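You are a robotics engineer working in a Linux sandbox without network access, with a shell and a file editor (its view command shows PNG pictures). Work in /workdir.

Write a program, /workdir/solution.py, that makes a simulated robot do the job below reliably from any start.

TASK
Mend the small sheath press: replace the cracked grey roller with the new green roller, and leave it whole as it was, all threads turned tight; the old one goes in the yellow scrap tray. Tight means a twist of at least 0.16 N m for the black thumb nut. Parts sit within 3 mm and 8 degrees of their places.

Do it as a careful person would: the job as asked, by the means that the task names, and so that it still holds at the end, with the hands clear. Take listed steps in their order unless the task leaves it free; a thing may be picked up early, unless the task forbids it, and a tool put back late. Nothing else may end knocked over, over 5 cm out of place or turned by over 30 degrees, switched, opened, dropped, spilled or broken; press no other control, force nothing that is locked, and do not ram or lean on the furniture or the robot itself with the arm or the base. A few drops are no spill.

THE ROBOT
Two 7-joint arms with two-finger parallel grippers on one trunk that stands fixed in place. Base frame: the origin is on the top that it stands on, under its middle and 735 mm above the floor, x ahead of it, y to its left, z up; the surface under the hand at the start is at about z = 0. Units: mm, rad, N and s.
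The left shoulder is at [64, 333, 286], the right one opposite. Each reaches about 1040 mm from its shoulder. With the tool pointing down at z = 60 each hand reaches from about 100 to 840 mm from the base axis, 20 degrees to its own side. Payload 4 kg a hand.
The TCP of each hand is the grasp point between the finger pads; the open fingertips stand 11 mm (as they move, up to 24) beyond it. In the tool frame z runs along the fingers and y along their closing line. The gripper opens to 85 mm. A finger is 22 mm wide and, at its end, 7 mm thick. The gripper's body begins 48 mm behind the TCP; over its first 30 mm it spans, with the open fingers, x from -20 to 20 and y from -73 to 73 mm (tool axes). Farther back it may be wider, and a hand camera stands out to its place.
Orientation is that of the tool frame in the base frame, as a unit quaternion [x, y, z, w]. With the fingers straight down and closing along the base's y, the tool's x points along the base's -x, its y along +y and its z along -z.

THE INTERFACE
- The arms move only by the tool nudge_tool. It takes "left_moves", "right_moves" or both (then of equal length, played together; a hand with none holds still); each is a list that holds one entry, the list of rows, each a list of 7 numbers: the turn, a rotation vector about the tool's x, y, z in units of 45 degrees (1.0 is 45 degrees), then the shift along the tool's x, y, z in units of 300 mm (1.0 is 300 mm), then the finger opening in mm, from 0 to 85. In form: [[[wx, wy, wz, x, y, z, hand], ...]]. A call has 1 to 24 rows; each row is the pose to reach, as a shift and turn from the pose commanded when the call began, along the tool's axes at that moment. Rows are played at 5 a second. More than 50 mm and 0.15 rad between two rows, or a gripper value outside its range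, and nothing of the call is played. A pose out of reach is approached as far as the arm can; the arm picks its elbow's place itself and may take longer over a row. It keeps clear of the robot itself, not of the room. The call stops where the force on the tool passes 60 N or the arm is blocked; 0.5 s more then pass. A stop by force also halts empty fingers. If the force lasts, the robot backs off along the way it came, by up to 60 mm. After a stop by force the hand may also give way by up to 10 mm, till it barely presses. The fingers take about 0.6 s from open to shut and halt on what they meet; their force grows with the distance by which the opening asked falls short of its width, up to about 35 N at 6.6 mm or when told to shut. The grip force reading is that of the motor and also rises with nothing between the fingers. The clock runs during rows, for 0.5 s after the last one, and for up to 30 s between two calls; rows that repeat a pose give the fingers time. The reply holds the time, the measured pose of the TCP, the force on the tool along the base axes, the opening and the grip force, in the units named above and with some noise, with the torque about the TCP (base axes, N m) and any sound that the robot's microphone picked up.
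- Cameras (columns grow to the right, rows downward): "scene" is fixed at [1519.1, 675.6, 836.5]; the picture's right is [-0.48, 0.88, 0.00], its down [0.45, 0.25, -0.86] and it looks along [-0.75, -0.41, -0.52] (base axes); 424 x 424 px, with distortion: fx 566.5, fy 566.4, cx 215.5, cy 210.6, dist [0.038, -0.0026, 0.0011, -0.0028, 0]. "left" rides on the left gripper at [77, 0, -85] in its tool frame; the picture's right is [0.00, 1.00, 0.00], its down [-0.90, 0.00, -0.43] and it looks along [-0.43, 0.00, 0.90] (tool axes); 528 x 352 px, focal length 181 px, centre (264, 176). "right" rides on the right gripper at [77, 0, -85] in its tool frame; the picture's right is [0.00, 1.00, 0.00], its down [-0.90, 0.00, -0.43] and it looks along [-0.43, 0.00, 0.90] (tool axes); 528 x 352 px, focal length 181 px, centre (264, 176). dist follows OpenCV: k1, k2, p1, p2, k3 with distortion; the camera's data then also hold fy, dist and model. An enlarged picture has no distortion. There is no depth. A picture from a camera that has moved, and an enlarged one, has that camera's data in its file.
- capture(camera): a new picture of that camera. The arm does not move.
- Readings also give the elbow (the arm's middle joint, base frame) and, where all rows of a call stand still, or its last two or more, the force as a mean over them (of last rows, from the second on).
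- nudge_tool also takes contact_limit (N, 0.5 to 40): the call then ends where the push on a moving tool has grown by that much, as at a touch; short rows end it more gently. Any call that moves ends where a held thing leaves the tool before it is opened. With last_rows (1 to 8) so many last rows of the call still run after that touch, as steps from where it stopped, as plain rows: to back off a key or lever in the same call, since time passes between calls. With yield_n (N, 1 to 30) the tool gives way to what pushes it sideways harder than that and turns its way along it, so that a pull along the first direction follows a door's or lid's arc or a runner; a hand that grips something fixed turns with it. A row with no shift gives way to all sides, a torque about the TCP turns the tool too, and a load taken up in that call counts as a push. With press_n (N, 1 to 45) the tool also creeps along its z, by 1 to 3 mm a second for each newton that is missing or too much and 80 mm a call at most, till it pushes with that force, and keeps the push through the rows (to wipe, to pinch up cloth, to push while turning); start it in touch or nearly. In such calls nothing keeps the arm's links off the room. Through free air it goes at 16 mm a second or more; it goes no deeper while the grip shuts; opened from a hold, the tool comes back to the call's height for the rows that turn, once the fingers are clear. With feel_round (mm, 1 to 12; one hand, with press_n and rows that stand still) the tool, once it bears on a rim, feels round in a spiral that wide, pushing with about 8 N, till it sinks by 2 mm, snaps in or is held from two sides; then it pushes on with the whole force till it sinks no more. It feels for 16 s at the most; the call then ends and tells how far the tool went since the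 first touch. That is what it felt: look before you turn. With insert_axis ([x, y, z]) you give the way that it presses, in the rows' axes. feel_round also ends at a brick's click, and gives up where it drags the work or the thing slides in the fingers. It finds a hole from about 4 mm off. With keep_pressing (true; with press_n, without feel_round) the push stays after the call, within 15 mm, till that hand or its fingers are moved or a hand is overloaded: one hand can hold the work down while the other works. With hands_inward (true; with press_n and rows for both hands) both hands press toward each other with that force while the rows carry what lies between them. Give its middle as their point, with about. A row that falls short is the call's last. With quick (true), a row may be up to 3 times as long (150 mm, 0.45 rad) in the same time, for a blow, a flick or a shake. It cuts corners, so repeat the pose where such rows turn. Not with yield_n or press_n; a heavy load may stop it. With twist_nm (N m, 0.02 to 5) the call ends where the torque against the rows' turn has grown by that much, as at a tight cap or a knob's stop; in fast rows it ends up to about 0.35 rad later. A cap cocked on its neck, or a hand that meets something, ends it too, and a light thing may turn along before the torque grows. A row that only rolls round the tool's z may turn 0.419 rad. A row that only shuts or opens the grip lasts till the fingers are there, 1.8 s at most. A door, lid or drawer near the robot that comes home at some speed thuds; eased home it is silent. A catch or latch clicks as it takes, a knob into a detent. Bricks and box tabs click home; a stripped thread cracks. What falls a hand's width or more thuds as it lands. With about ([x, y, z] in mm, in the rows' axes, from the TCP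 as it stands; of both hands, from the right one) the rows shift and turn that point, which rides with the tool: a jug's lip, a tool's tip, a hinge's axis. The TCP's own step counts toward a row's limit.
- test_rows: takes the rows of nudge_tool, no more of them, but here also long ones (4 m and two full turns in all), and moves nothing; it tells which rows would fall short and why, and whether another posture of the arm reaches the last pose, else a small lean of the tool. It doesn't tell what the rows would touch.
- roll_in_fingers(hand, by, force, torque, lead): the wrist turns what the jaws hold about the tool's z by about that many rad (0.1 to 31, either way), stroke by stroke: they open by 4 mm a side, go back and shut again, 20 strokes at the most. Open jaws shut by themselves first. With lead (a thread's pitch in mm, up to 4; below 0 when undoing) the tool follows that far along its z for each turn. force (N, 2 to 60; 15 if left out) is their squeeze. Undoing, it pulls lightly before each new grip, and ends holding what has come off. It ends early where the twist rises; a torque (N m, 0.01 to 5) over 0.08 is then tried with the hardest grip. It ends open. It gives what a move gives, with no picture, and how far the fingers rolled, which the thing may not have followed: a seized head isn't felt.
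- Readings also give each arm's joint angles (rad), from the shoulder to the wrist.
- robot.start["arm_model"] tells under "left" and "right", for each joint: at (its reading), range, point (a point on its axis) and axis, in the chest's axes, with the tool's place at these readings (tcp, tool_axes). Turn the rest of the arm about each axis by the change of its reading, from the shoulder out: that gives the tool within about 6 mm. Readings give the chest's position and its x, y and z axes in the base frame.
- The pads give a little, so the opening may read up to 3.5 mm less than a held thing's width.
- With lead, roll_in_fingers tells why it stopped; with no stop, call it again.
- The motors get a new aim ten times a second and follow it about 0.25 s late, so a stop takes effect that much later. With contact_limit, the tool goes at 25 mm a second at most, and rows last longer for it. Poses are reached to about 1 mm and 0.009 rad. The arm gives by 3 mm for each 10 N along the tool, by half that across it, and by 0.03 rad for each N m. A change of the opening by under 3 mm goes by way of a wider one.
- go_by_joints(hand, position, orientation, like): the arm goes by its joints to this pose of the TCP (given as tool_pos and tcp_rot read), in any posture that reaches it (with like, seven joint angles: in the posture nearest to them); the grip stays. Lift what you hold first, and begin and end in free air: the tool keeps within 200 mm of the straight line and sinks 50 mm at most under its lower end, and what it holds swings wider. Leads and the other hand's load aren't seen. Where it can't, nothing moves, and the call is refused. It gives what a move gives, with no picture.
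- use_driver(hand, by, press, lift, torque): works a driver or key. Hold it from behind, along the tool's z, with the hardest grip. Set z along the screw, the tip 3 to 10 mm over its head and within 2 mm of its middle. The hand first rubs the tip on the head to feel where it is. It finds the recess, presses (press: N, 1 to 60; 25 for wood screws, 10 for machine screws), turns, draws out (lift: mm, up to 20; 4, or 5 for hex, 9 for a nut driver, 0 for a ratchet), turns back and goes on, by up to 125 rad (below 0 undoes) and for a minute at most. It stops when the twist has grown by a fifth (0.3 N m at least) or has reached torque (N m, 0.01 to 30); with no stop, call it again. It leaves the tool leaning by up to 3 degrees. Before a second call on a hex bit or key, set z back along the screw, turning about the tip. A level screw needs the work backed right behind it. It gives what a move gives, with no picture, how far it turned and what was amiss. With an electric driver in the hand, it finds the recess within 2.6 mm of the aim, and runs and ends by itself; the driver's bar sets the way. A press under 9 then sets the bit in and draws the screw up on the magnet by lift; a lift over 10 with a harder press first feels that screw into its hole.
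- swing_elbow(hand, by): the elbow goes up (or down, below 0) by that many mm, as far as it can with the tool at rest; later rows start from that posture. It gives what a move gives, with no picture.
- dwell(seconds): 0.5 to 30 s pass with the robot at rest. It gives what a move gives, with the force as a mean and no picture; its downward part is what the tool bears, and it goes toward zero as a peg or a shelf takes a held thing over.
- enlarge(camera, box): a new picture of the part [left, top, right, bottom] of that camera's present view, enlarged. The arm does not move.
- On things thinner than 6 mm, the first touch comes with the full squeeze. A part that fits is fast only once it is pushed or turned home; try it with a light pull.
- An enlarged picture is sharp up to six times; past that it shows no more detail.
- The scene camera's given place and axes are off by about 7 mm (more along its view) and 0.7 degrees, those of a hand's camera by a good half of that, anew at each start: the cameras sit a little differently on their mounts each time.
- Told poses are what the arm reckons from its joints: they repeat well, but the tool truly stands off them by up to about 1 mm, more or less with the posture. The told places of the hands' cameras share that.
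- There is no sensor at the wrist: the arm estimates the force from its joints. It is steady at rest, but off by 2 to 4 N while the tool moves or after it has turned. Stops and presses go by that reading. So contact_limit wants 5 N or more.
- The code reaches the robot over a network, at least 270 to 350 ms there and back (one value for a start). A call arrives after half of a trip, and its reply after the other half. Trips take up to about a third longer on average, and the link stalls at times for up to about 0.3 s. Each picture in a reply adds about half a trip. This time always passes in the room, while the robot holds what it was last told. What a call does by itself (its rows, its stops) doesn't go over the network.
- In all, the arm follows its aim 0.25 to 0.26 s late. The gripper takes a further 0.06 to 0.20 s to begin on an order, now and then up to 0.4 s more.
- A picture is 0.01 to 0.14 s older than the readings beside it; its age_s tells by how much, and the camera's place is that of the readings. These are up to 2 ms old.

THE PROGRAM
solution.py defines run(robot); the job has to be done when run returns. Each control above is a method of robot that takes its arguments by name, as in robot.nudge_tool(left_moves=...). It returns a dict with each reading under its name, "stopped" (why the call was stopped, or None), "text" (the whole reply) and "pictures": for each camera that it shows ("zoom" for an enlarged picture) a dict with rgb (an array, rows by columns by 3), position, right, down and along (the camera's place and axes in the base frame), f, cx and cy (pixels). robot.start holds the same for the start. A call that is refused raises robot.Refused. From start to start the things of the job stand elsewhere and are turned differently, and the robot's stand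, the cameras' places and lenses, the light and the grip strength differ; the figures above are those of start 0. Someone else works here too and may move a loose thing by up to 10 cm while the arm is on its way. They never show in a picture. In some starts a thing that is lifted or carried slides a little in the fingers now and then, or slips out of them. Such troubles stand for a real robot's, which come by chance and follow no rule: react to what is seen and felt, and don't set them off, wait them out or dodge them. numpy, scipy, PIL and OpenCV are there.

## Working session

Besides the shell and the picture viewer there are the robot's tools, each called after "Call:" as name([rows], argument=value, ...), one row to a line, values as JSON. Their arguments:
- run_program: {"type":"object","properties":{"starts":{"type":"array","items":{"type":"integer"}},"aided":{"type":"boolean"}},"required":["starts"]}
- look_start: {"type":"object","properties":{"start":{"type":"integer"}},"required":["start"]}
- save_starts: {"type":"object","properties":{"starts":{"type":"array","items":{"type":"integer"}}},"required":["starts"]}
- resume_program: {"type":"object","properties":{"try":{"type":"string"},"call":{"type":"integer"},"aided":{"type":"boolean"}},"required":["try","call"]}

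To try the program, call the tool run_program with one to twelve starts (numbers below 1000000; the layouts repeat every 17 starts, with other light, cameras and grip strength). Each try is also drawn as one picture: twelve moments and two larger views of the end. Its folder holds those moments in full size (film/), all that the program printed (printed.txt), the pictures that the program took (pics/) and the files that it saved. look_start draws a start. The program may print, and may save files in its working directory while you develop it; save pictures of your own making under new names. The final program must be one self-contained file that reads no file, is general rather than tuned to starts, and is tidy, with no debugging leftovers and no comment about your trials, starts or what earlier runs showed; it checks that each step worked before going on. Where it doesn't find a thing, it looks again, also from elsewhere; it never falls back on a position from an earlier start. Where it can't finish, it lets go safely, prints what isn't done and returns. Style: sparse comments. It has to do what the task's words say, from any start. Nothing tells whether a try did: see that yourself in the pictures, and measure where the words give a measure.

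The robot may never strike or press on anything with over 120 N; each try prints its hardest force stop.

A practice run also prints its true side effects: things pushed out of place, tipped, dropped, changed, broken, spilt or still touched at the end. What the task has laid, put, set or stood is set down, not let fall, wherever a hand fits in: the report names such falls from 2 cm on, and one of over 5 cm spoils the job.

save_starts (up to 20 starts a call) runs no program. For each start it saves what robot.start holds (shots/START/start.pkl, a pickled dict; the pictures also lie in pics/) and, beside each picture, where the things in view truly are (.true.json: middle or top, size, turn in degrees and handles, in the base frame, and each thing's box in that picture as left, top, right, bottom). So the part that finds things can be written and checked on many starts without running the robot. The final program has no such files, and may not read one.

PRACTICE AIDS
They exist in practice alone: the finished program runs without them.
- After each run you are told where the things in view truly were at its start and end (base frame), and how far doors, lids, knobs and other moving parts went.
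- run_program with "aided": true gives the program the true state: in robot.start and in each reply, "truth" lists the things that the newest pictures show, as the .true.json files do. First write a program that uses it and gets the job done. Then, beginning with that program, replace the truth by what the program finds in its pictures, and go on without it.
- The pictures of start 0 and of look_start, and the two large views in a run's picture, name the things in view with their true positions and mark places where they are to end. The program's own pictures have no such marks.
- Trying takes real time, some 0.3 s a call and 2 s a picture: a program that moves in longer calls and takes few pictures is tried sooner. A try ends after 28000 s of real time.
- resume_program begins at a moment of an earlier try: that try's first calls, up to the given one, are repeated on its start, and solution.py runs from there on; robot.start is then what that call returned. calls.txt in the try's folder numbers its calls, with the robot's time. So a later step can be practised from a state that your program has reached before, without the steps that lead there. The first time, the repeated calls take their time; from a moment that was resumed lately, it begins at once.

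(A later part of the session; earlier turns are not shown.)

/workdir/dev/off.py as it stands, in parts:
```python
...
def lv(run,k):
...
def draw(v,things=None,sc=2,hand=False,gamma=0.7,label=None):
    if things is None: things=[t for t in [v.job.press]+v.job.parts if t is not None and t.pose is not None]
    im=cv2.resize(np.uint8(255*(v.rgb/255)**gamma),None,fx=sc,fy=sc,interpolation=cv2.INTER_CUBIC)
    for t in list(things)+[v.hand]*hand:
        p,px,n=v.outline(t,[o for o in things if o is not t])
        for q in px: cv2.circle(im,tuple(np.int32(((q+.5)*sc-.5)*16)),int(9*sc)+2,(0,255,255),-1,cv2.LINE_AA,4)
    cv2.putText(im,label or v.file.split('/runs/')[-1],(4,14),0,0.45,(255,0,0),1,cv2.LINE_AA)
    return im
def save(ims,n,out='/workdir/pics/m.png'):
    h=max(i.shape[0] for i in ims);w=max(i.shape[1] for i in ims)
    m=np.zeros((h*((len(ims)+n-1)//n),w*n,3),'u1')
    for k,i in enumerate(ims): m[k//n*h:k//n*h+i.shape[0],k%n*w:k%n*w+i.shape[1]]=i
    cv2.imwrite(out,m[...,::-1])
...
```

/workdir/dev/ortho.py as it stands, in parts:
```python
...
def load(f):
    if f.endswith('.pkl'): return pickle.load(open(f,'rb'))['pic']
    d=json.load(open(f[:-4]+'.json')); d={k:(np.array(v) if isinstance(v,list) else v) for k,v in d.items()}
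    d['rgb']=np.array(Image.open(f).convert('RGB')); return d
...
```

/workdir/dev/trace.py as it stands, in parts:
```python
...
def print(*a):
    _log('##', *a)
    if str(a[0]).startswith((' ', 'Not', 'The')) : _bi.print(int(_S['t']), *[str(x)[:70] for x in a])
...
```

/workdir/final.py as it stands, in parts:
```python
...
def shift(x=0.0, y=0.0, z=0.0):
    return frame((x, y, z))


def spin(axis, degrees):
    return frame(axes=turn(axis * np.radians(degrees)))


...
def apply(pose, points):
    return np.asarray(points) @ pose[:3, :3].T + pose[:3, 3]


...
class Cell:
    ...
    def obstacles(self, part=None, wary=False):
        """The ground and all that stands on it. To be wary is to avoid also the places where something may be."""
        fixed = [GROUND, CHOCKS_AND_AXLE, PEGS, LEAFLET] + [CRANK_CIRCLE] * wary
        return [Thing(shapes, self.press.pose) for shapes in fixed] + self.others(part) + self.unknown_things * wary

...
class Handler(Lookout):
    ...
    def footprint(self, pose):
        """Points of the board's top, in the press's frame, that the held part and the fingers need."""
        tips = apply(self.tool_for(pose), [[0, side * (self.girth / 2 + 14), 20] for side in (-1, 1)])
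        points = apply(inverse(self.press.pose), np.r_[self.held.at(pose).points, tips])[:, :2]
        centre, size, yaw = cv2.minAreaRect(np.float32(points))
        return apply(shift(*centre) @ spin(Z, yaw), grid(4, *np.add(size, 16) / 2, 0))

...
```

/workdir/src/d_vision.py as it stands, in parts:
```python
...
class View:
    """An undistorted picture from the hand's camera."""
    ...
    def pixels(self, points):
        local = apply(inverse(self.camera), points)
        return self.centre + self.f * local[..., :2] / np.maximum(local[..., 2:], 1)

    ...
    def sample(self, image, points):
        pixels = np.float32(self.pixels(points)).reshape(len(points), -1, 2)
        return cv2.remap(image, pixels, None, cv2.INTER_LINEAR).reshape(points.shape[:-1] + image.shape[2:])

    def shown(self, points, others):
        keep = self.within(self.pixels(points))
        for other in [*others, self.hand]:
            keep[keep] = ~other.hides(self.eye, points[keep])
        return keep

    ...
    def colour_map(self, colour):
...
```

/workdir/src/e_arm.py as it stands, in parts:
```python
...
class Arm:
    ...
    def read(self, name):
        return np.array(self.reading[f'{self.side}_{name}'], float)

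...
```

```bash
cd /workdir; python3 - <<'E'
import pickle,glob,os
for r in ['015_start0','015_start14','015_start7','019_start7','019_start9']:
    fs=sorted(glob.glob(f'/workdir/runs/{r}/v*.pkl'))
    last=None
    print(r)
    for f in fs[:3]+fs[-45:]:
        d=pickle.load(open(f,'rb'))
        now=[(t['name'][:3],[int(x) for x in t['centre']],t['tilt']) for t in d.get('truth') or [] if 'centre' in t and any(s in t['name'] for s in('spring','top bar','nut')) ]
        if len(now)==5 and now!=last: print('  ',f[-8:-4],str(now).replace("'",'')); last=now
d=pickle.load(open(fs[3],'rb'))
for t in d['truth']: print(t)
E
```

```text
015_start0
   0005 [(red, [658, 180, 153], 3), (red, [502, 180, 153], 3), (top, [580, 179, 168], 3), (bla, [695, 179, 182], 0), (bla, [465, 179, 182], 0)]
   0215 [(red, [431, 328, 48], 0), (red, [391, 327, 83], 0), (top, [589, 332, 17], 0), (bla, [350, 333, 20], 0), (bla, [305, 333, 20], 0)]
   0217 [(red, [431, 328, 48], 0), (red, [503, 178, 181], 0), (top, [589, 332, 17], 0), (bla, [350, 333, 20], 0), (bla, [305, 333, 20], 0)]
   0218 [(red, [431, 328, 48], 0), (red, [503, 178, 182], 0), (top, [589, 332, 17], 0), (bla, [350, 333, 20], 0), (bla, [305, 333, 20], 0)]
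   0231 [(red, [431, 328, 48], 0), (red, [503, 179, 154], 0), (top, [589, 332, 17], 0), (bla, [350, 333, 20], 0), (bla, [305, 333, 20], 0)]
   0238 [(red, [430, 327, 83], 0), (red, [503, 179, 154], 0), (top, [589, 332, 17], 0), (bla, [350, 333, 20], 0), (bla, [305, 333, 20], 0)]
   0240 [(red, [658, 178, 182], 0), (red, [503, 179, 154], 0), (top, [589, 332, 17], 0), (bla, [350, 333, 20], 0), (bla, [305, 333, 20], 0)]
   0249 [(red, [658, 179, 153], 1), (red, [503, 178, 153], 0), (top, [589, 332, 17], 0), (bla, [350, 333, 20], 0), (bla, [305, 333, 20], 0)]
   0256 [(red, [658, 177, 153], 3), (red, [503, 177, 153], 3), (top, [590, 332, 52], 0), (bla, [350, 333, 20], 0), (bla, [305, 333, 20], 0)]
   0257 [(red, [659, 176, 153], 3), (red, [503, 176, 153], 3), (top, [589, 332, 52], 0), (bla, [350, 333, 20], 0), (bla, [305, 333, 20], 0)]
   0259 [(red, [658, 175, 153], 6), (red, [503, 175, 153], 6), (top, [581, 178, 205], 0), (bla, [350, 333, 20], 0), (bla, [305, 333, 20], 0)]
   0260 [(red, [658, 175, 153], 6), (red, [503, 175, 153], 6), (top, [581, 178, 206], 0), (bla, [350, 333, 20], 0), (bla, [305, 333, 20], 0)]
   0268 [(red, [658, 175, 153], 6), (red, [503, 175, 153], 6), (top, [580, 178, 169], 6), (bla, [350, 333, 20], 0), (bla, [305, 333, 20], 0)]
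   0275 [(red, [658, 175, 153], 6), (red, [503, 175, 153], 6), (top, [580, 178, 169], 6), (bla, [350, 333, 20], 0), (bla, [305, 332, 56], 4)]
   0277 [(red, [658, 175, 153], 6), (red, [503, 175, 153], 6), (top, [580, 178, 169], 6), (bla, [350, 333, 20], 0), (bla, [465, 179, 207], 3)]
   0292 [(red, [658, 176, 153], 4), (red, [502, 176, 153], 4), (top, [580, 178, 169], 4), (bla, [350, 333, 20], 0), (bla, [304, 333, 80], 0)]
   0294 [(red, [658, 176, 153], 4), (red, [502, 176, 153], 4), (top, [580, 178, 169], 4), (bla, [350, 333, 20], 0), (bla, [304, 333, 40], 0)]
   0300 [(red, [658, 176, 153], 4), (red, [502, 176, 153], 4), (top, [580, 178, 169], 4), (bla, [350, 333, 20], 0), (bla, [305, 334, 20], 0)]
   0307 [(red, [658, 176, 153], 4), (red, [502, 176, 153], 4), (top, [580, 178, 169], 4), (bla, [350, 333, 20], 0), (bla, [306, 334, 55], 0)]
   0309 [(red, [658, 176, 153], 4), (red, [502, 176, 153], 4), (top, [580, 178, 169], 4), (bla, [350, 333, 20], 0), (bla, [465, 178, 207], 0)]
   0325 [(red, [658, 176, 153], 4), (red, [503, 175, 153], 4), (top, [581, 178, 168], 4), (bla, [350, 333, 20], 0), (bla, [305, 334, 78], 2)]
   0327 [(red, [658, 176, 153], 4), (red, [503, 175, 153], 4), (top, [581, 178, 168], 4), (bla, [350, 333, 20], 0), (bla, [305, 334, 38], 2)]
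   0333 [(red, [658, 176, 153], 4), (red, [503, 175, 153], 4), (top, [581, 178, 168], 4), (bla, [350, 333, 20], 0), (bla, [305, 333, 20], 0)]
   0340 [(red, [658, 176, 153], 4), (red, [503, 175, 153], 4), (top, [581, 178, 168], 4), (bla, [350, 333, 20], 0), (bla, [305, 333, 55], 0)]
   0342 [(red, [658, 176, 153], 4), (red, [503, 175, 153], 4), (top, [581, 178, 168], 4), (bla, [350, 333, 20], 0), (bla, [465, 179, 207], 0)]
   0357 [(red, [658, 176, 153], 4), (red, [503, 176, 153], 4), (top, [581, 178, 169], 4), (bla, [350, 333, 20], 0), (bla, [305, 334, 79], 0)]
   0359 [(red, [658, 176, 153], 4), (red, [503, 176, 153], 4), (top, [581, 178, 169], 4), (bla, [350, 333, 20], 0), (bla, [305, 324, 39], 0)]
   0365 [(red, [658, 176, 153], 4), (red, [503, 176, 153], 4), (top, [581, 178, 169], 4), (bla, [350, 333, 20], 0), (bla, [305, 324, 20], 0)]
   0372 [(red, [658, 176, 153], 4), (red, [503, 176, 153], 4), (top, [581, 178, 169], 4), (bla, [350, 333, 20], 0), (bla, [305, 324, 55], 0)]
   0374 [(red, [658, 176, 153], 4), (red, [503, 176, 153], 4), (top, [581, 178, 169], 4), (bla, [350, 333, 20], 0), (bla, [465, 179, 208], 0)]
   0390 [(red, [659, 176, 153], 2), (red, [503, 178, 153], 2), (top, [580, 178, 168], 2), (bla, [350, 333, 20], 0), (bla, [300, 334, 81], 0)]
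   0392 [(red, [659, 176, 153], 2), (red, [503, 178, 153], 2), (top, [580, 178, 168], 2), (bla, [350, 333, 20], 0), (bla, [301, 334, 42], 0)]
   0398 [(red, [659, 176, 153], 2), (red, [503, 178, 153], 2), (top, [580, 178, 168], 2), (bla, [350, 333, 20], 0), (bla, [302, 334, 20], 0)]
015_start14
   0005 [(red, [658, 179, 154], 1), (red, [502, 179, 154], 1), (top, [580, 179, 169], 1), (bla, [695, 179, 182], 0), (bla, [465, 179, 182], 0)]
   0278 [(red, [431, 329, 83], 0), (red, [504, 176, 153], 4), (top, [591, 334, 17], 0), (bla, [350, 334, 20], 0), (bla, [305, 334, 20], 0)]
   0280 [(red, [425, 329, 109], 0), (red, [504, 176, 153], 4), (top, [591, 334, 17], 0), (bla, [350, 334, 20], 0), (bla, [305, 334, 20], 0)]
   0282 [(red, [431, 329, 69], 0), (red, [504, 176, 153], 4), (top, [591, 334, 17], 0), (bla, [350, 334, 20], 0), (bla, [305, 334, 20], 0)]
   0288 [(red, [432, 328, 48], 0), (red, [504, 176, 153], 4), (top, [591, 334, 17], 0), (bla, [350, 334, 20], 0), (bla, [305, 334, 20], 0)]
   0295 [(red, [432, 329, 83], 0), (red, [504, 176, 153], 4), (top, [591, 334, 17], 0), (bla, [350, 334, 20], 0), (bla, [305, 334, 20], 0)]
   0297 [(red, [658, 178, 184], 1), (red, [504, 176, 153], 4), (top, [591, 334, 17], 0), (bla, [350, 334, 20], 0), (bla, [305, 334, 20], 0)]
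   0298 [(red, [658, 178, 183], 1), (red, [504, 176, 153], 4), (top, [591, 334, 17], 0), (bla, [350, 334, 20], 0), (bla, [305, 334, 20], 0)]
   0308 [(red, [665, 179, 155], 12), (red, [504, 181, 153], 3), (top, [591, 334, 17], 0), (bla, [350, 334, 20], 0), (bla, [305, 334, 20], 0)]
   0310 [(red, [665, 180, 155], 11), (red, [504, 181, 153], 3), (top, [591, 334, 17], 0), (bla, [350, 334, 20], 0), (bla, [305, 334, 20], 0)]
   0315 [(red, [665, 181, 179], 11), (red, [504, 180, 153], 3), (top, [591, 334, 17], 0), (bla, [350, 334, 20], 0), (bla, [305, 334, 20], 0)]
   0317 [(red, [659, 179, 184], 1), (red, [504, 178, 153], 1), (top, [591, 334, 17], 0), (bla, [350, 334, 20], 0), (bla, [305, 334, 20], 0)]
   0318 [(red, [659, 179, 183], 1), (red, [504, 178, 153], 0), (top, [591, 334, 17], 0), (bla, [350, 334, 20], 0), (bla, [305, 334, 20], 0)]
   0328 [(red, [665, 179, 154], 12), (red, [503, 179, 153], 1), (top, [591, 334, 17], 0), (bla, [350, 334, 20], 0), (bla, [305, 334, 20], 0)]
   0330 [(red, [665, 179, 155], 12), (red, [504, 179, 153], 1), (top, [591, 334, 17], 0), (bla, [350, 334, 20], 0), (bla, [305, 334, 20], 0)]
   0335 [(red, [665, 180, 180], 12), (red, [503, 177, 153], 3), (top, [591, 334, 17], 0), (bla, [350, 334, 20], 0), (bla, [305, 334, 20], 0)]
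   0337 [(red, [425, 330, 107], 1), (red, [504, 180, 153], 2), (top, [591, 334, 17], 0), (bla, [350, 334, 20], 0), (bla, [305, 334, 20], 0)]
   0339 [(red, [432, 330, 69], 1), (red, [504, 180, 153], 2), (top, [591, 334, 17], 0), (bla, [350, 334, 20], 0), (bla, [305, 334, 20], 0)]
   0345 [(red, [432, 330, 48], 0), (red, [504, 180, 153], 2), (top, [591, 334, 17], 0), (bla, [350, 334, 20], 0), (bla, [305, 334, 20], 0)]
   0352 [(red, [432, 331, 83], 0), (red, [504, 180, 153], 2), (top, [591, 334, 17], 0), (bla, [350, 334, 20], 0), (bla, [305, 334, 20], 0)]
   0354 [(red, [426, 330, 108], 0), (red, [504, 180, 153], 2), (top, [591, 334, 17], 0), (bla, [350, 334, 20], 0), (bla, [305, 334, 20], 0)]
   0356 [(red, [432, 329, 68], 0), (red, [504, 180, 153], 2), (top, [591, 334, 17], 0), (bla, [350, 334, 20], 0), (bla, [305, 334, 20], 0)]
   0362 [(red, [433, 329, 48], 0), (red, [504, 180, 153], 2), (top, [591, 334, 17], 0), (bla, [350, 334, 20], 0), (bla, [305, 334, 20], 0)]
   0369 [(red, [433, 330, 84], 0), (red, [504, 180, 153], 2), (top, [591, 334, 17], 0), (bla, [350, 334, 20], 0), (bla, [305, 334, 20], 0)]
   0371 [(red, [425, 329, 107], 0), (red, [504, 180, 153], 2), (top, [591, 334, 17], 0), (bla, [350, 334, 20], 0), (bla, [305, 334, 20], 0)]
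   0373 [(red, [432, 330, 68], 0), (red, [504, 180, 153], 2), (top, [591, 334, 17], 0), (bla, [350, 334, 20], 0), (bla, [305, 334, 20], 0)]
   0379 [(red, [432, 329, 48], 0), (red, [504, 180, 153], 2), (top, [591, 334, 17], 0), (bla, [350, 334, 20], 0), (bla, [305, 334, 20], 0)]
   0386 [(red, [431, 330, 83], 0), (red, [504, 180, 153], 2), (top, [591, 334, 17], 0), (bla, [350, 334, 20], 0), (bla, [305, 334, 20], 0)]
   0388 [(red, [659, 179, 182], 0), (red, [504, 180, 153], 2), (top, [591, 334, 17], 0), (bla, [350, 334, 20], 0), (bla, [305, 334, 20], 0)]
   0389 [(red, [659, 179, 183], 0), (red, [504, 180, 153], 2), (top, [591, 334, 17], 0), (bla, [350, 334, 20], 0), (bla, [305, 334, 20], 0)]
   0400 [(red, [658, 182, 153], 6), (red, [503, 182, 153], 6), (top, [591, 334, 17], 0), (bla, [350, 334, 20], 0), (bla, [305, 334, 20], 0)]
   0402 [(red, [658, 183, 153], 7), (red, [503, 182, 153], 6), (top, [591, 334, 17], 0), (bla, [350, 334, 20], 0), (bla, [305, 334, 20], 0)]
   0407 [(red, [658, 182, 180], 3), (red, [503, 182, 153], 6), (top, [591, 334, 17], 0), (bla, [350, 334, 20], 0), (bla, [305, 334, 20], 0)]
   0409 [(red, [659, 180, 182], 2), (red, [503, 182, 153], 6), (top, [591, 334, 17], 0), (bla, [350, 334, 20], 0), (bla, [305, 334, 20], 0)]
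   0410 [(red, [659, 180, 183], 2), (red, [503, 182, 153], 6), (top, [591, 334, 17], 0), (bla, [350, 334, 20], 0), (bla, [305, 334, 20], 0)]
   0424 [(red, [429, 327, 109], 5), (red, [504, 177, 153], 1), (top, [591, 334, 17], 0), (bla, [350, 334, 20], 0), (bla, [305, 334, 20], 0)]
   0426 [(red, [434, 328, 70], 5), (red, [504, 178, 153], 0), (top, [591, 334, 17], 0), (bla, [350, 334, 20], 0), (bla, [305, 334, 20], 0)]
   0432 [(red, [432, 328, 48], 0), (red, [504, 178, 153], 0), (top, [591, 334, 17], 0), (bla, [350, 334, 20], 0), (bla, [305, 334, 20], 0)]
   0439 [(red, [432, 328, 83], 0), (red, [504, 178, 153], 0), (top, [591, 334, 17], 0), (bla, [350, 334, 20], 0), (bla, [305, 334, 20], 0)]
   0441 [(red, [659, 178, 184], 0), (red, [504, 178, 153], 0), (top, [591, 334, 17], 0), (bla, [350, 334, 20], 0), (bla, [305, 334, 20], 0)]
015_start7
   0005 [(red, [657, 180, 153], 3), (red, [502, 180, 153], 3), (top, [579, 179, 168], 3), (bla, [695, 179, 182], 0), (bla, [465, 179, 182], 0)]
   0200 [(red, [430, 328, 48], 0), (red, [503, 180, 154], 1), (top, [590, 334, 17], 0), (bla, [350, 334, 20], 0), (bla, [304, 333, 20], 0)]
   0207 [(red, [431, 329, 83], 0), (red, [503, 180, 154], 1), (top, [590, 334, 17], 0), (bla, [350, 334, 20], 0), (bla, [304, 333, 20], 0)]
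   0209 [(red, [658, 179, 182], 1), (red, [503, 180, 154], 1), (top, [590, 334, 17], 0), (bla, [350, 334, 20], 0), (bla, [304, 333, 20], 0)]
   0210 [(red, [657, 179, 182], 1), (red, [503, 180, 154], 1), (top, [590, 334, 17], 0), (bla, [350, 334, 20], 0), (bla, [304, 333, 20], 0)]
   0222 [(red, [658, 180, 154], 1), (red, [503, 180, 154], 1), (top, [590, 334, 17], 0), (bla, [350, 334, 20], 0), (bla, [304, 333, 20], 0)]
   0229 [(red, [658, 180, 154], 1), (red, [503, 180, 154], 1), (top, [589, 334, 52], 0), (bla, [350, 334, 20], 0), (bla, [304, 333, 20], 0)]
   0232 [(red, [658, 180, 154], 1), (red, [503, 180, 154], 1), (top, [580, 178, 205], 0), (bla, [350, 334, 20], 0), (bla, [304, 333, 20], 0)]
   0233 [(red, [658, 180, 154], 1), (red, [503, 180, 154], 1), (top, [580, 178, 206], 0), (bla, [350, 334, 20], 0), (bla, [304, 333, 20], 0)]
   0240 [(red, [658, 180, 154], 1), (red, [503, 180, 154], 1), (top, [580, 178, 169], 1), (bla, [350, 334, 20], 0), (bla, [304, 333, 20], 0)]
   0247 [(red, [658, 180, 154], 1), (red, [503, 180, 154], 1), (top, [580, 178, 169], 1), (bla, [350, 334, 20], 0), (bla, [304, 333, 55], 0)]
   0249 [(red, [658, 180, 154], 1), (red, [503, 180, 154], 1), (top, [580, 178, 169], 1), (bla, [350, 334, 20], 0), (bla, [465, 178, 208], 0)]
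   0250 [(red, [658, 180, 154], 1), (red, [503, 180, 154], 1), (top, [580, 178, 169], 1), (bla, [350, 334, 20], 0), (bla, [465, 178, 207], 0)]
   0265 [(red, [658, 180, 154], 1), (red, [503, 180, 154], 1), (top, [580, 178, 169], 1), (bla, [350, 334, 20], 0), (bla, [305, 334, 79], 0)]
   0267 [(red, [658, 180, 154], 1), (red, [503, 180, 154], 1), (top, [580, 178, 169], 1), (bla, [350, 334, 20], 0), (bla, [305, 334, 39], 0)]
   0273 [(red, [658, 180, 154], 1), (red, [503, 180, 154], 1), (top, [580, 178, 169], 1), (bla, [350, 334, 20], 0), (bla, [305, 334, 20], 0)]
   0280 [(red, [658, 180, 154], 1), (red, [503, 180, 154], 1), (top, [580, 178, 169], 1), (bla, [350, 334, 20], 0), (bla, [305, 334, 56], 2)]
   0282 [(red, [658, 180, 154], 1), (red, [503, 180, 154], 1), (top, [580, 178, 169], 1), (bla, [350, 334, 20], 0), (bla, [465, 179, 207], 1)]
   0298 [(red, [658, 180, 154], 1), (red, [503, 180, 154], 1), (top, [580, 178, 169], 1), (bla, [350, 334, 20], 0), (bla, [304, 334, 81], 0)]
   0300 [(red, [658, 180, 154], 1), (red, [503, 180, 154], 1), (top, [580, 178, 169], 1), (bla, [350, 334, 20], 0), (bla, [304, 334, 40], 0)]
   0306 [(red, [658, 180, 154], 1), (red, [503, 180, 154], 1), (top, [580, 178, 169], 1), (bla, [350, 334, 20], 0), (bla, [306, 334, 20], 0)]
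   0313 [(red, [658, 180, 154], 1), (red, [503, 180, 154], 1), (top, [580, 178, 169], 1), (bla, [350, 334, 20], 0), (bla, [305, 334, 55], 0)]
   0315 [(red, [658, 180, 154], 1), (red, [503, 180, 154], 1), (top, [580, 178, 169], 1), (bla, [350, 334, 20], 0), (bla, [465, 178, 208], 0)]
   0316 [(red, [658, 180, 154], 1), (red, [503, 180, 154], 1), (top, [580, 178, 169], 1), (bla, [350, 334, 20], 0), (bla, [465, 179, 208], 0)]
   0331 [(red, [658, 180, 154], 1), (red, [503, 180, 154], 1), (top, [580, 178, 169], 1), (bla, [350, 334, 20], 0), (bla, [304, 334, 78], 1)]
   0333 [(red, [658, 180, 154], 1), (red, [503, 180, 154], 1), (top, [580, 178, 169], 1), (bla, [350, 334, 20], 0), (bla, [305, 333, 38], 1)]
   0339 [(red, [658, 180, 154], 1), (red, [503, 180, 154], 1), (top, [580, 178, 169], 1), (bla, [350, 334, 20], 0), (bla, [305, 334, 20], 0)]
   0346 [(red, [658, 180, 154], 1), (red, [503, 180, 154], 1), (top, [580, 178, 169], 1), (bla, [350, 334, 20], 0), (bla, [304, 334, 56], 3)]
   0348 [(red, [658, 180, 154], 1), (red, [503, 180, 154], 1), (top, [580, 178, 169], 1), (bla, [350, 334, 20], 0), (bla, [464, 178, 207], 2)]
   0364 [(red, [658, 182, 153], 4), (red, [503, 182, 153], 4), (top, [581, 179, 168], 4), (bla, [350, 334, 20], 0), (bla, [304, 333, 80], 0)]
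   0366 [(red, [658, 182, 153], 4), (red, [503, 182, 153], 4), (top, [581, 179, 168], 4), (bla, [350, 334, 20], 0), (bla, [304, 334, 39], 0)]
   0372 [(red, [658, 182, 153], 4), (red, [503, 182, 153], 4), (top, [580, 179, 168], 4), (bla, [350, 334, 20], 0), (bla, [305, 334, 20], 0)]
   0379 [(red, [658, 182, 153], 4), (red, [503, 182, 153], 4), (top, [580, 179, 168], 4), (bla, [350, 334, 20], 0), (bla, [305, 333, 55], 3)]
   0381 [(red, [658, 182, 153], 4), (red, [503, 182, 153], 4), (top, [580, 179, 168], 4), (bla, [350, 334, 20], 0), (bla, [464, 180, 207], 2)]
019_start7
   0005 [(red, [657, 180, 153], 3), (red, [502, 180, 153], 3), (top, [579, 179, 168], 3), (bla, [695, 179, 182], 0), (bla, [465, 179, 182], 0)]
   0382 [(red, [658, 182, 153], 6), (red, [502, 182, 153], 6), (top, [580, 179, 169], 6), (bla, [440, 329, 20], 0), (bla, [396, 329, 20], 0)]
   0400 [(red, [658, 182, 153], 6), (red, [502, 182, 153], 6), (top, [580, 179, 169], 6), (bla, [440, 329, 20], 0), (bla, [396, 329, 55], 0)]
   0402 [(red, [658, 182, 153], 6), (red, [502, 182, 153], 6), (top, [580, 179, 169], 6), (bla, [440, 329, 20], 0), (bla, [464, 178, 208], 0)]
   0416 [(red, [657, 182, 153], 5), (red, [502, 182, 153], 5), (top, [580, 179, 169], 5), (bla, [440, 329, 20], 0), (bla, [465, 178, 189], 0)]
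   0425 [(red, [657, 182, 153], 5), (red, [502, 182, 153], 5), (top, [580, 179, 169], 5), (bla, [440, 329, 55], 0), (bla, [465, 178, 189], 0)]
   0427 [(red, [657, 182, 153], 5), (red, [502, 182, 153], 5), (top, [580, 179, 169], 5), (bla, [694, 178, 209], 0), (bla, [465, 178, 189], 0)]
   0428 [(red, [657, 182, 153], 5), (red, [502, 182, 153], 5), (top, [580, 179, 169], 5), (bla, [694, 178, 208], 0), (bla, [465, 178, 189], 0)]
   0441 [(red, [657, 181, 153], 4), (red, [502, 181, 153], 4), (top, [579, 179, 168], 4), (bla, [695, 178, 189], 0), (bla, [465, 178, 189], 0)]
   0457 [(red, [658, 181, 153], 4), (red, [502, 181, 153], 4), (top, [580, 179, 168], 4), (bla, [695, 178, 189], 0), (bla, [465, 178, 182], 0)]
   0473 [(red, [657, 181, 153], 3), (red, [502, 181, 153], 3), (top, [580, 179, 168], 3), (bla, [695, 178, 182], 0), (bla, [465, 179, 182], 0)]
   0486 [(red, [658, 181, 153], 3), (red, [502, 181, 153], 3), (top, [579, 179, 168], 3), (bla, [695, 178, 182], 0), (bla, [465, 179, 182], 0)]
   0499 [(red, [658, 181, 153], 2), (red, [502, 181, 153], 2), (top, [579, 179, 168], 2), (bla, [695, 178, 182], 0), (bla, [465, 179, 182], 0)]
019_start9
   0005 [(red, [658, 179, 154], 1), (red, [502, 179, 154], 1), (top, [580, 179, 169], 1), (bla, [695, 179, 182], 0), (bla, [465, 179, 182], 0)]
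   0733 [(red, [658, 178, 153], 0), (red, [502, 177, 153], 0), (top, [581, 179, 168], 0), (bla, [465, 313, 20], 0), (bla, [395, 329, 20], 0)]
   0752 [(red, [658, 178, 153], 0), (red, [502, 177, 153], 0), (top, [581, 179, 168], 0), (bla, [465, 313, 20], 0), (bla, [396, 329, 55], 0)]
   0754 [(red, [658, 178, 153], 0), (red, [502, 177, 153], 0), (top, [581, 179, 168], 0), (bla, [465, 313, 20], 0), (bla, [465, 178, 209], 0)]
   0768 [(red, [659, 179, 153], 1), (red, [502, 178, 153], 1), (top, [581, 179, 168], 1), (bla, [465, 313, 20], 0), (bla, [465, 178, 189], 0)]
   0777 [(red, [659, 179, 153], 1), (red, [502, 178, 153], 1), (top, [581, 179, 168], 1), (bla, [465, 313, 55], 0), (bla, [465, 178, 189], 0)]
   0779 [(red, [659, 179, 153], 1), (red, [502, 178, 153], 1), (top, [581, 179, 168], 1), (bla, [695, 179, 209], 1), (bla, [465, 178, 189], 0)]
   0793 [(red, [659, 180, 153], 3), (red, [502, 180, 153], 3), (top, [580, 179, 168], 3), (bla, [695, 179, 189], 0), (bla, [465, 178, 189], 0)]
   0809 [(red, [659, 181, 153], 4), (red, [502, 181, 153], 4), (top, [580, 179, 168], 4), (bla, [695, 179, 189], 0), (bla, [465, 178, 182], 0)]
   0825 [(red, [658, 181, 153], 2), (red, [503, 180, 153], 2), (top, [580, 179, 168], 2), (bla, [695, 178, 183], 0), (bla, [465, 178, 182], 0)]
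   0838 [(red, [658, 181, 153], 3), (red, [502, 181, 153], 3), (top, [581, 179, 168], 3), (bla, [695, 178, 183], 0), (bla, [465, 178, 182], 0)]
   0851 [(red, [658, 181, 153], 3), (red, [503, 181, 153], 3), (top, [581, 179, 168], 3), (bla, [695, 178, 182], 0), (bla, [465, 178, 182], 0)]
{'name': 'green roller', 'centre': [973.0, 195.0, 31.0], 'size': [167.0, 40.0, 40.0], 'yaw': 170.0, 'tilt': 10, 'foot_top_z': [-3.0, 65.0]}
{'name': 'brass bearing block', 'centre': [658.0, 179.0, 139.0], 'size': [21.0, 32.0, 42.0], 'yaw': -180.0, 'tilt': 1, 'foot_top_z': [117.0, 160.0]}
{'name': 'red rubber spring', 'centre': [658.0, 179.0, 154.0], 'size': [22.0, 21.0, 20.0], 'yaw': -180.0, 'tilt': 1, 'foot_top_z': [143.0, 164.0]}
{'name': 'brass bearing block', 'centre': [502.0, 179.0, 139.0], 'size': [21.0, 32.0, 42.0], 'yaw': -180.0, 'tilt': 1, 'foot_top_z': [117.0, 160.0]}
{'name': 'red rubber spring', 'centre': [502.0, 179.0, 154.0], 'size': [22.0, 21.0, 20.0], 'yaw': 180.0, 'tilt': 1, 'foot_top_z': [143.0, 164.0]}
{'name': 'top bar', 'centre': [580.0, 179.0, 169.0], 'size': [264.0, 26.0, 10.0], 'yaw': -180.0, 'tilt': 1, 'foot_top_z': [163.0, 174.0]}
{'name': 'black thumb nut', 'centre': [695.0, 179.0, 182.0], 'size': [30.0, 30.0, 16.0], 'yaw': -180.0, 'tilt': 0, 'foot_top_z': [174.0, 190.0]}
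{'name': 'black thumb nut', 'centre': [465.0, 179.0, 182.0], 'size': [30.0, 30.0, 16.0], 'yaw': -180.0, 'tilt': 0, 'foot_top_z': [174.0, 190.0]}
{'name': 'cracked grey roller', 'centre': [580.0, 178.0, 108.0], 'size': [167.0, 40.0, 40.0], 'yaw': -180.0, 'tilt': 1, 'foot_top_z': [88.0, 128.0]}
{'name': 'mangle scrap', 'top': [265.0, 169.0, 16.0], 'size': [184.0, 214.0], 'yaw': -180.0}
{'name': 'small sheath press crank', 'centre': [567.0, 178.0, 66.0], 'moves': 'turns', 'axis': [-1.0, 0.0, 0.0], 'pivot': [580.0, 179.0, 68.0], 'now': 8.7, 'shut_open': [0.0, 360.0]}
{'name': 'small sheath press', 'centre': [580.0, 191.0, 98.0], 'size': [252.0, 125.0, 172.0], 'yaw': -180.0, 'tilt': 0, 'foot_top_z': [12.0, 184.0]}
{'name': 'repair work board', 'centre': [565.0, 211.0, 17.0], 'size': [800.0, 335.0, 34.0], 'yaw': -180.0, 'tilt': 0, 'foot_top_z': [0.0, 34.0]}
{'name': 'sheath press leaflet', 'centre': [640.0, -89.0, 133.0], 'size': [420.0, 193.0, 265.0], 'yaw': 176.0, 'tilt': 0, 'foot_top_z': [0.0, 265.0]}
```

```bash
cd /workdir; W=200 ./lg 019_start9 670 745
```

```text
 670.5 158 nudge 1 [266.6 168.4 107.5 -89.7 -0.1 -0.1] F [0.3, -0.8, -0.3] w 52.2 
 670.5 track 159 grey roller 0.86 [265.7 168.6 36.5 -89.8 -0.1 -0.2] true [265.0, 168.0, 36.0] 90.0 tilt 4 (0) err [0.7 0.6 0.5]
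 670.5 ## fitting the green roller
 670.5 plan [0. 0. 0.] [-39.9 0. 9.9 -0. -45. -0.] (np.int64(40), 16) 0.1
 676.5 160 nudge 21 [919. 204.7 104.2 -10.3 -35.4 0.9] F [-0.8, 0.5, 0.9] w 55.9 
 676.5 track 161 green roller 0.83 [973.8 196.1 29.7 -9.6 9.4 0.9] true [973.0, 195.0, 31.0] 170.0 tilt 10 (9) err [0.8 1.1 -1.3]
 678.1 162 nudge 1 [917.5 204.9 76.7 -10.3 -35.9 0.9] F [-1.4, -0.7, 0.3] w 55.9 
 680.8 163 nudge 9 {'cl': 10} [937. 202.2 45.1 -10.3 -35.6 0.8] F [0.3, -0.8, -0.3] w 55.9 
 682.2 164 nudge 1 [937. 202.3 45.6 -10.3 -35.6 0.8] F [1.8, -0.9, 0.5] w 40.0 
 684.8 165 nudge 8 {'cl': 12} [936.9 203. 80.6 -10.2 -35.5 0.7] F [0.3, 2.3, -3.5] w 40.0 
 684.8 hold 167 green roller 0.85 [20.9 0.1 -35. -0. 45.1 -0.] true [973.0, 195.0, 65.0] 170.0 tilt 10 (10) err [0.9 1.5 -1.1]
 684.8 spot [225. 20. 19.9 -60. 0. 0.] 0.1
 689.0 168 nudge 10 [773.9 255.7 90.1 -60.1 -44.8 -0.] F [1.6, 1.2, -5.5] w 40.0 
 689.0 spot [225. 35. 19.9 -60. 0. 0.] 0.5
 691.3 170 nudge 1 [773.3 270. 89.5 -60.1 -45.2 0.1] F [0.5, 2.2, -3.9] w 40.0 
 691.3 spot [240. 50. 19.9 -60. 0. 0.] 2.2
 695.2 172 nudge 1 [787.8 284.9 90. -60.1 -45.2 0.1] F [-0.5, 1.7, -2.3] w 40.0 
 695.2 ## there is no room for the green roller
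 695.2 hold 175 green roller 0.9 [20.9 0. -35. -0. 45.2 -0.] true [807.0, 250.0, 82.0] 120.0 tilt 1 (0) err [0.8 0.7 -1.9]
 695.2 spot [225. 20. 19.9 -60. 0. 0.] 0.1
 709.5 176 nudge 4 [773.5 255.1 90.1 -60.1 -45. 0.1] F [0.2, 0.2, -4.5] w 40.0 
 709.5 spot [225. 35. 19.9 -45. 0. 0.] 0.3
 712.6 178 nudge 2 [759. 260.1 89.5 -45.1 -45.3 -0.1] F [-0.2, 1.1, 1.9] w 0.0 stopped in row 2 (left hand): the held thing left the tool; the commanded pose is now the measured one
 712.6 ## the green roller has slipped out
 714.8 179 nudge 1 [759. 260.3 90.5 -45.1 -45.3 -0.1] F [0.1, 2.6, 0.2] w 5.9 
 716.8 180 nudge 6 {'cl': 15} [747.1 272.9 108.5 -45.1 -45.4 -0.] F [-0.1, -2.0, -2.2] w 5.9 
 717.8 181 nudge 1 [741.7 277.3 140.4 -45.3 -45.3 0.] F [-0.3, -2.4, -1.7] w 5.9 
 720.2 182 nudge 4 [742.5 277.5 309.9 -45. -45.3 -0.1] F [1.4, -0.8, -0.7] w 5.9 
 720.2 ## looking for the green roller
 722.4 183 nudge 7 [757.7 236.9 229.2 -17.6 -7.7 1.3] F [0.6, -1.2, -1.0] w 85.1 
 729.6 186 nudge 14 [765.4 293.3 204.9 90.2 1.1 -7.8] F [-0.4, -1.8, -0.9] w 85.1 
 729.6 survey 187 green roller True [0.82] [790.1 230. 30.7 132.8 -0.4 -1.1] true [790.0, 229.0, 32.0] 133.0 tilt 3 (1) err [0.1 1. -1.3] 4.8
 729.6 scan green roller True 6.6
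 729.6 ## fitting the green roller
 729.6 plan [180. 0. 0.] [-2.4 0. 13.8 0. -10. -0.] (np.int64(40), 16) 0.1
 739.5 188 nudge 19 [783.7 236.6 104.2 -47.2 -9.9 -0.1] F [0.3, -1.7, 0.1] w 56.2 
 739.5 track 189 green roller 0.89 [789.8 230.4 30.7 132.8 0.2 -1.1] true [790.0, 229.0, 32.0] 133.0 tilt 3 (1) err [-0.2 1.4 -1.3]
 741.3 190 nudge 1 [784.6 236.6 79.1 -47.1 -9.9 -0.1] F [-0.8, -0.4, -2.1] w 56.2 
 743.9 191 nudge 9 {'cl': 10} [788. 231.6 44.6 -47.1 -9.9 -0.1] F [-0.1, 0.9, 0.7] w 56.2 
```

```bash
cd /workdir; cat vv.py | head -30; cat dev/off.py; python3 vv.py 019_start9 169 171 173 177 -p
```

```text
import sys
exec(open('/workdir/dev/off.py').read())
a=sys.argv[1:]
plain='-p' in a
a=[x for x in a if x!='-p']
ims=[]
for x in a:
    if not x.isdigit() or len(x)==3 and x is a[0]: run=x; continue
    v=lv(run,int(x)); ims.append(draw(v,[] if plain else None,sc=1 if len(a)>5 else 1.5))
save(ims,3 if len(a)>5 else 2)
import pickle,glob,sys,time
exec(''.join(open(f).read() for f in sorted(glob.glob('/workdir/src/[a-z]_*.py'))))
np.set_printoptions(precision=2,suppress=True,linewidth=200)
def lv(run,k):
    f=glob.glob(f'/workdir/runs/{run}*/v{k:04d}.pkl')[0]; d=pickle.load(open(f,'rb'))
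    pic=dict(d['pic']); pic['rgb']=cv2.imdecode(pic['rgb'],-1)
    View.mount=d['mount']; View.white=d['white']
    v=View(pic,d['w']); v.d=d; v.file=f
    j=Repair(None); v.job=j
    if d['press'] is not None: j.press=Thing(PRESS,d['press'])
    for p in j.parts:
        p.pose=d['parts'].get(p.name)
        if p.name==d['held']: j.held=p; j.hold=d['hold']; p.pose=v.tool@j.hold
    v.part={p.name:p for p in j.parts}
    return v
def draw(v,things=None,sc=2,hand=False,gamma=0.7,label=None):
    if things is None: things=[t for t in [v.job.press]+v.job.parts if t is not None and t.pose is not None]
    im=cv2.resize(np.uint8(255*(v.rgb/255)**gamma),None,fx=sc,fy=sc,interpolation=cv2.INTER_CUBIC)
    for t in list(things)+[v.hand]*hand:
        p,px,n=v.outline(t,[o for o in things if o is not t])
        for q in px: cv2.circle(im,tuple(np.int32(((q+.5)*sc-.5)*16)),int(9*sc)+2,(0,255,255),-1,cv2.LINE_AA,4)
    cv2.putText(im,label or v.file.split('/runs/')[-1],(4,14),0,0.45,(255,0,0),1,cv2.LINE_AA)
    return im
def save(ims,n,out='/workdir/pics/m.png'):
    h=max(i.shape[0] for i in ims);w=max(i.shape[1] for i in ims)
    m=np.zeros((h*((len(ims)+n-1)//n),w*n,3),'u1')
    for k,i in enumerate(ims): m[k//n*h:k//n*h+i.shape[0],k%n*w:k%n*w+i.shape[1]]=i
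    cv2.imwrite(out,m[...,::-1])
def show(P): return np.r_[P[:3,3],Rotation.from_matrix(P[:3,:3]).as_euler('ZYX',degrees=True)]
```

View /workdir/pics/m.png

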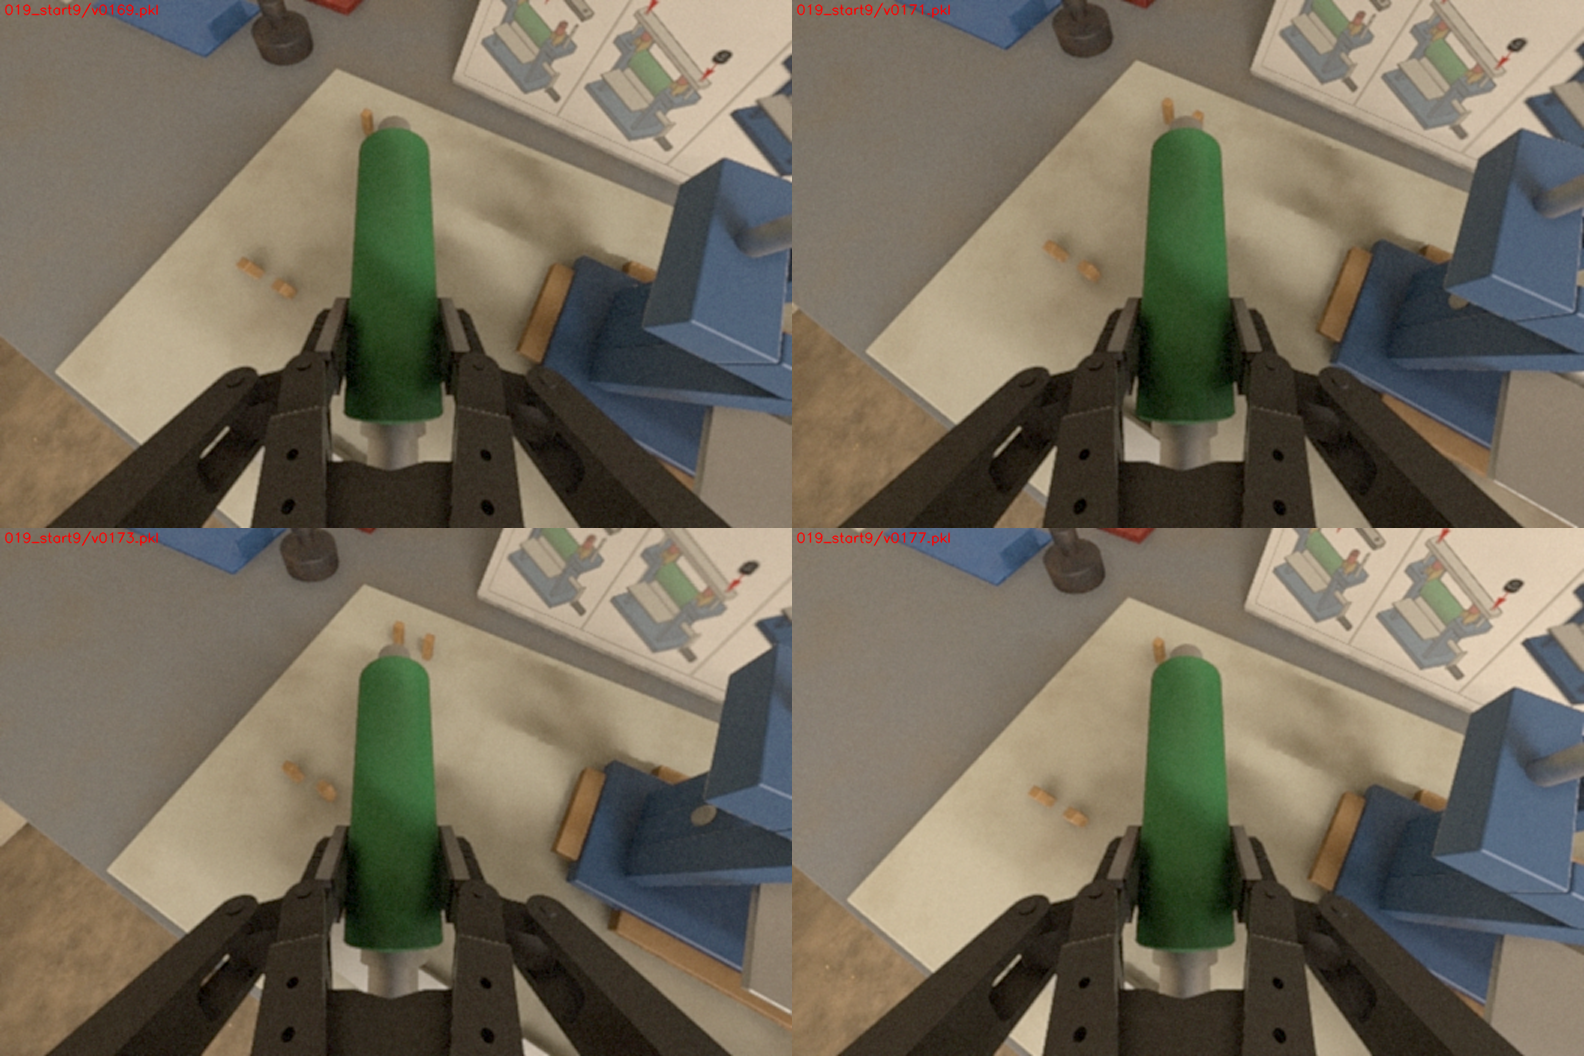

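```bash
cd /workdir; cat > /tmp/t.py <<'E'
exec(open('/workdir/dev/off.py').read())
ims=[]
for k,(x,y) in ((169,(225,20)),(171,(225,35))):
    v=lv('019_start9',k); j=v.job; j.girth=40
    pose=j.press.pose@shift(x,y,19.9)@spin(Z,-60)
    pts=apply(j.press.pose,j.footprint(pose)); pts=pts[v.shown(pts,j.obstacles()[1:])]
    s=v.sample(v.colour_map('board'),pts); print(len(pts),(s<0.2).mean(), View.white)
    r,g,b=np.log((v.sample(v.rgb,pts)+4)/(View.white+4)).T
    bad=s<0.2
    print(np.c_[r-g,b-g,g][bad][::4].T)
    im=draw(v,[],sc=1.5)
    for p,b_ in zip(v.pixels(pts),bad): cv2.circle(im,tuple(np.int32(p*1.5)),1,(255,0,0) if b_ else (0,0,255),-1)
    ims.append(im)
save(ims,2)
E
python3 /tmp/t.py
```

```text
177 0.12994350282485875 [184.95 165.81 132.8 ]
[[-0.12 -0.41 -0.19 -0.27 -0.14 -0.33]
 [-0.27 -0.37 -0.36 -0.51 -0.29 -0.36]
 [-0.87 -0.71 -0.96 -1.14 -1.   -3.17]]
175 0.12 [184.95 165.81 132.8 ]
[[-0.12 -0.32 -0.27 -0.28 -0.51 -0.1 ]
 [-0.27 -0.3  -0.3  -0.31 -0.58 -0.04]
 [-0.86 -0.62 -0.66 -0.74 -1.53 -1.09]]
```

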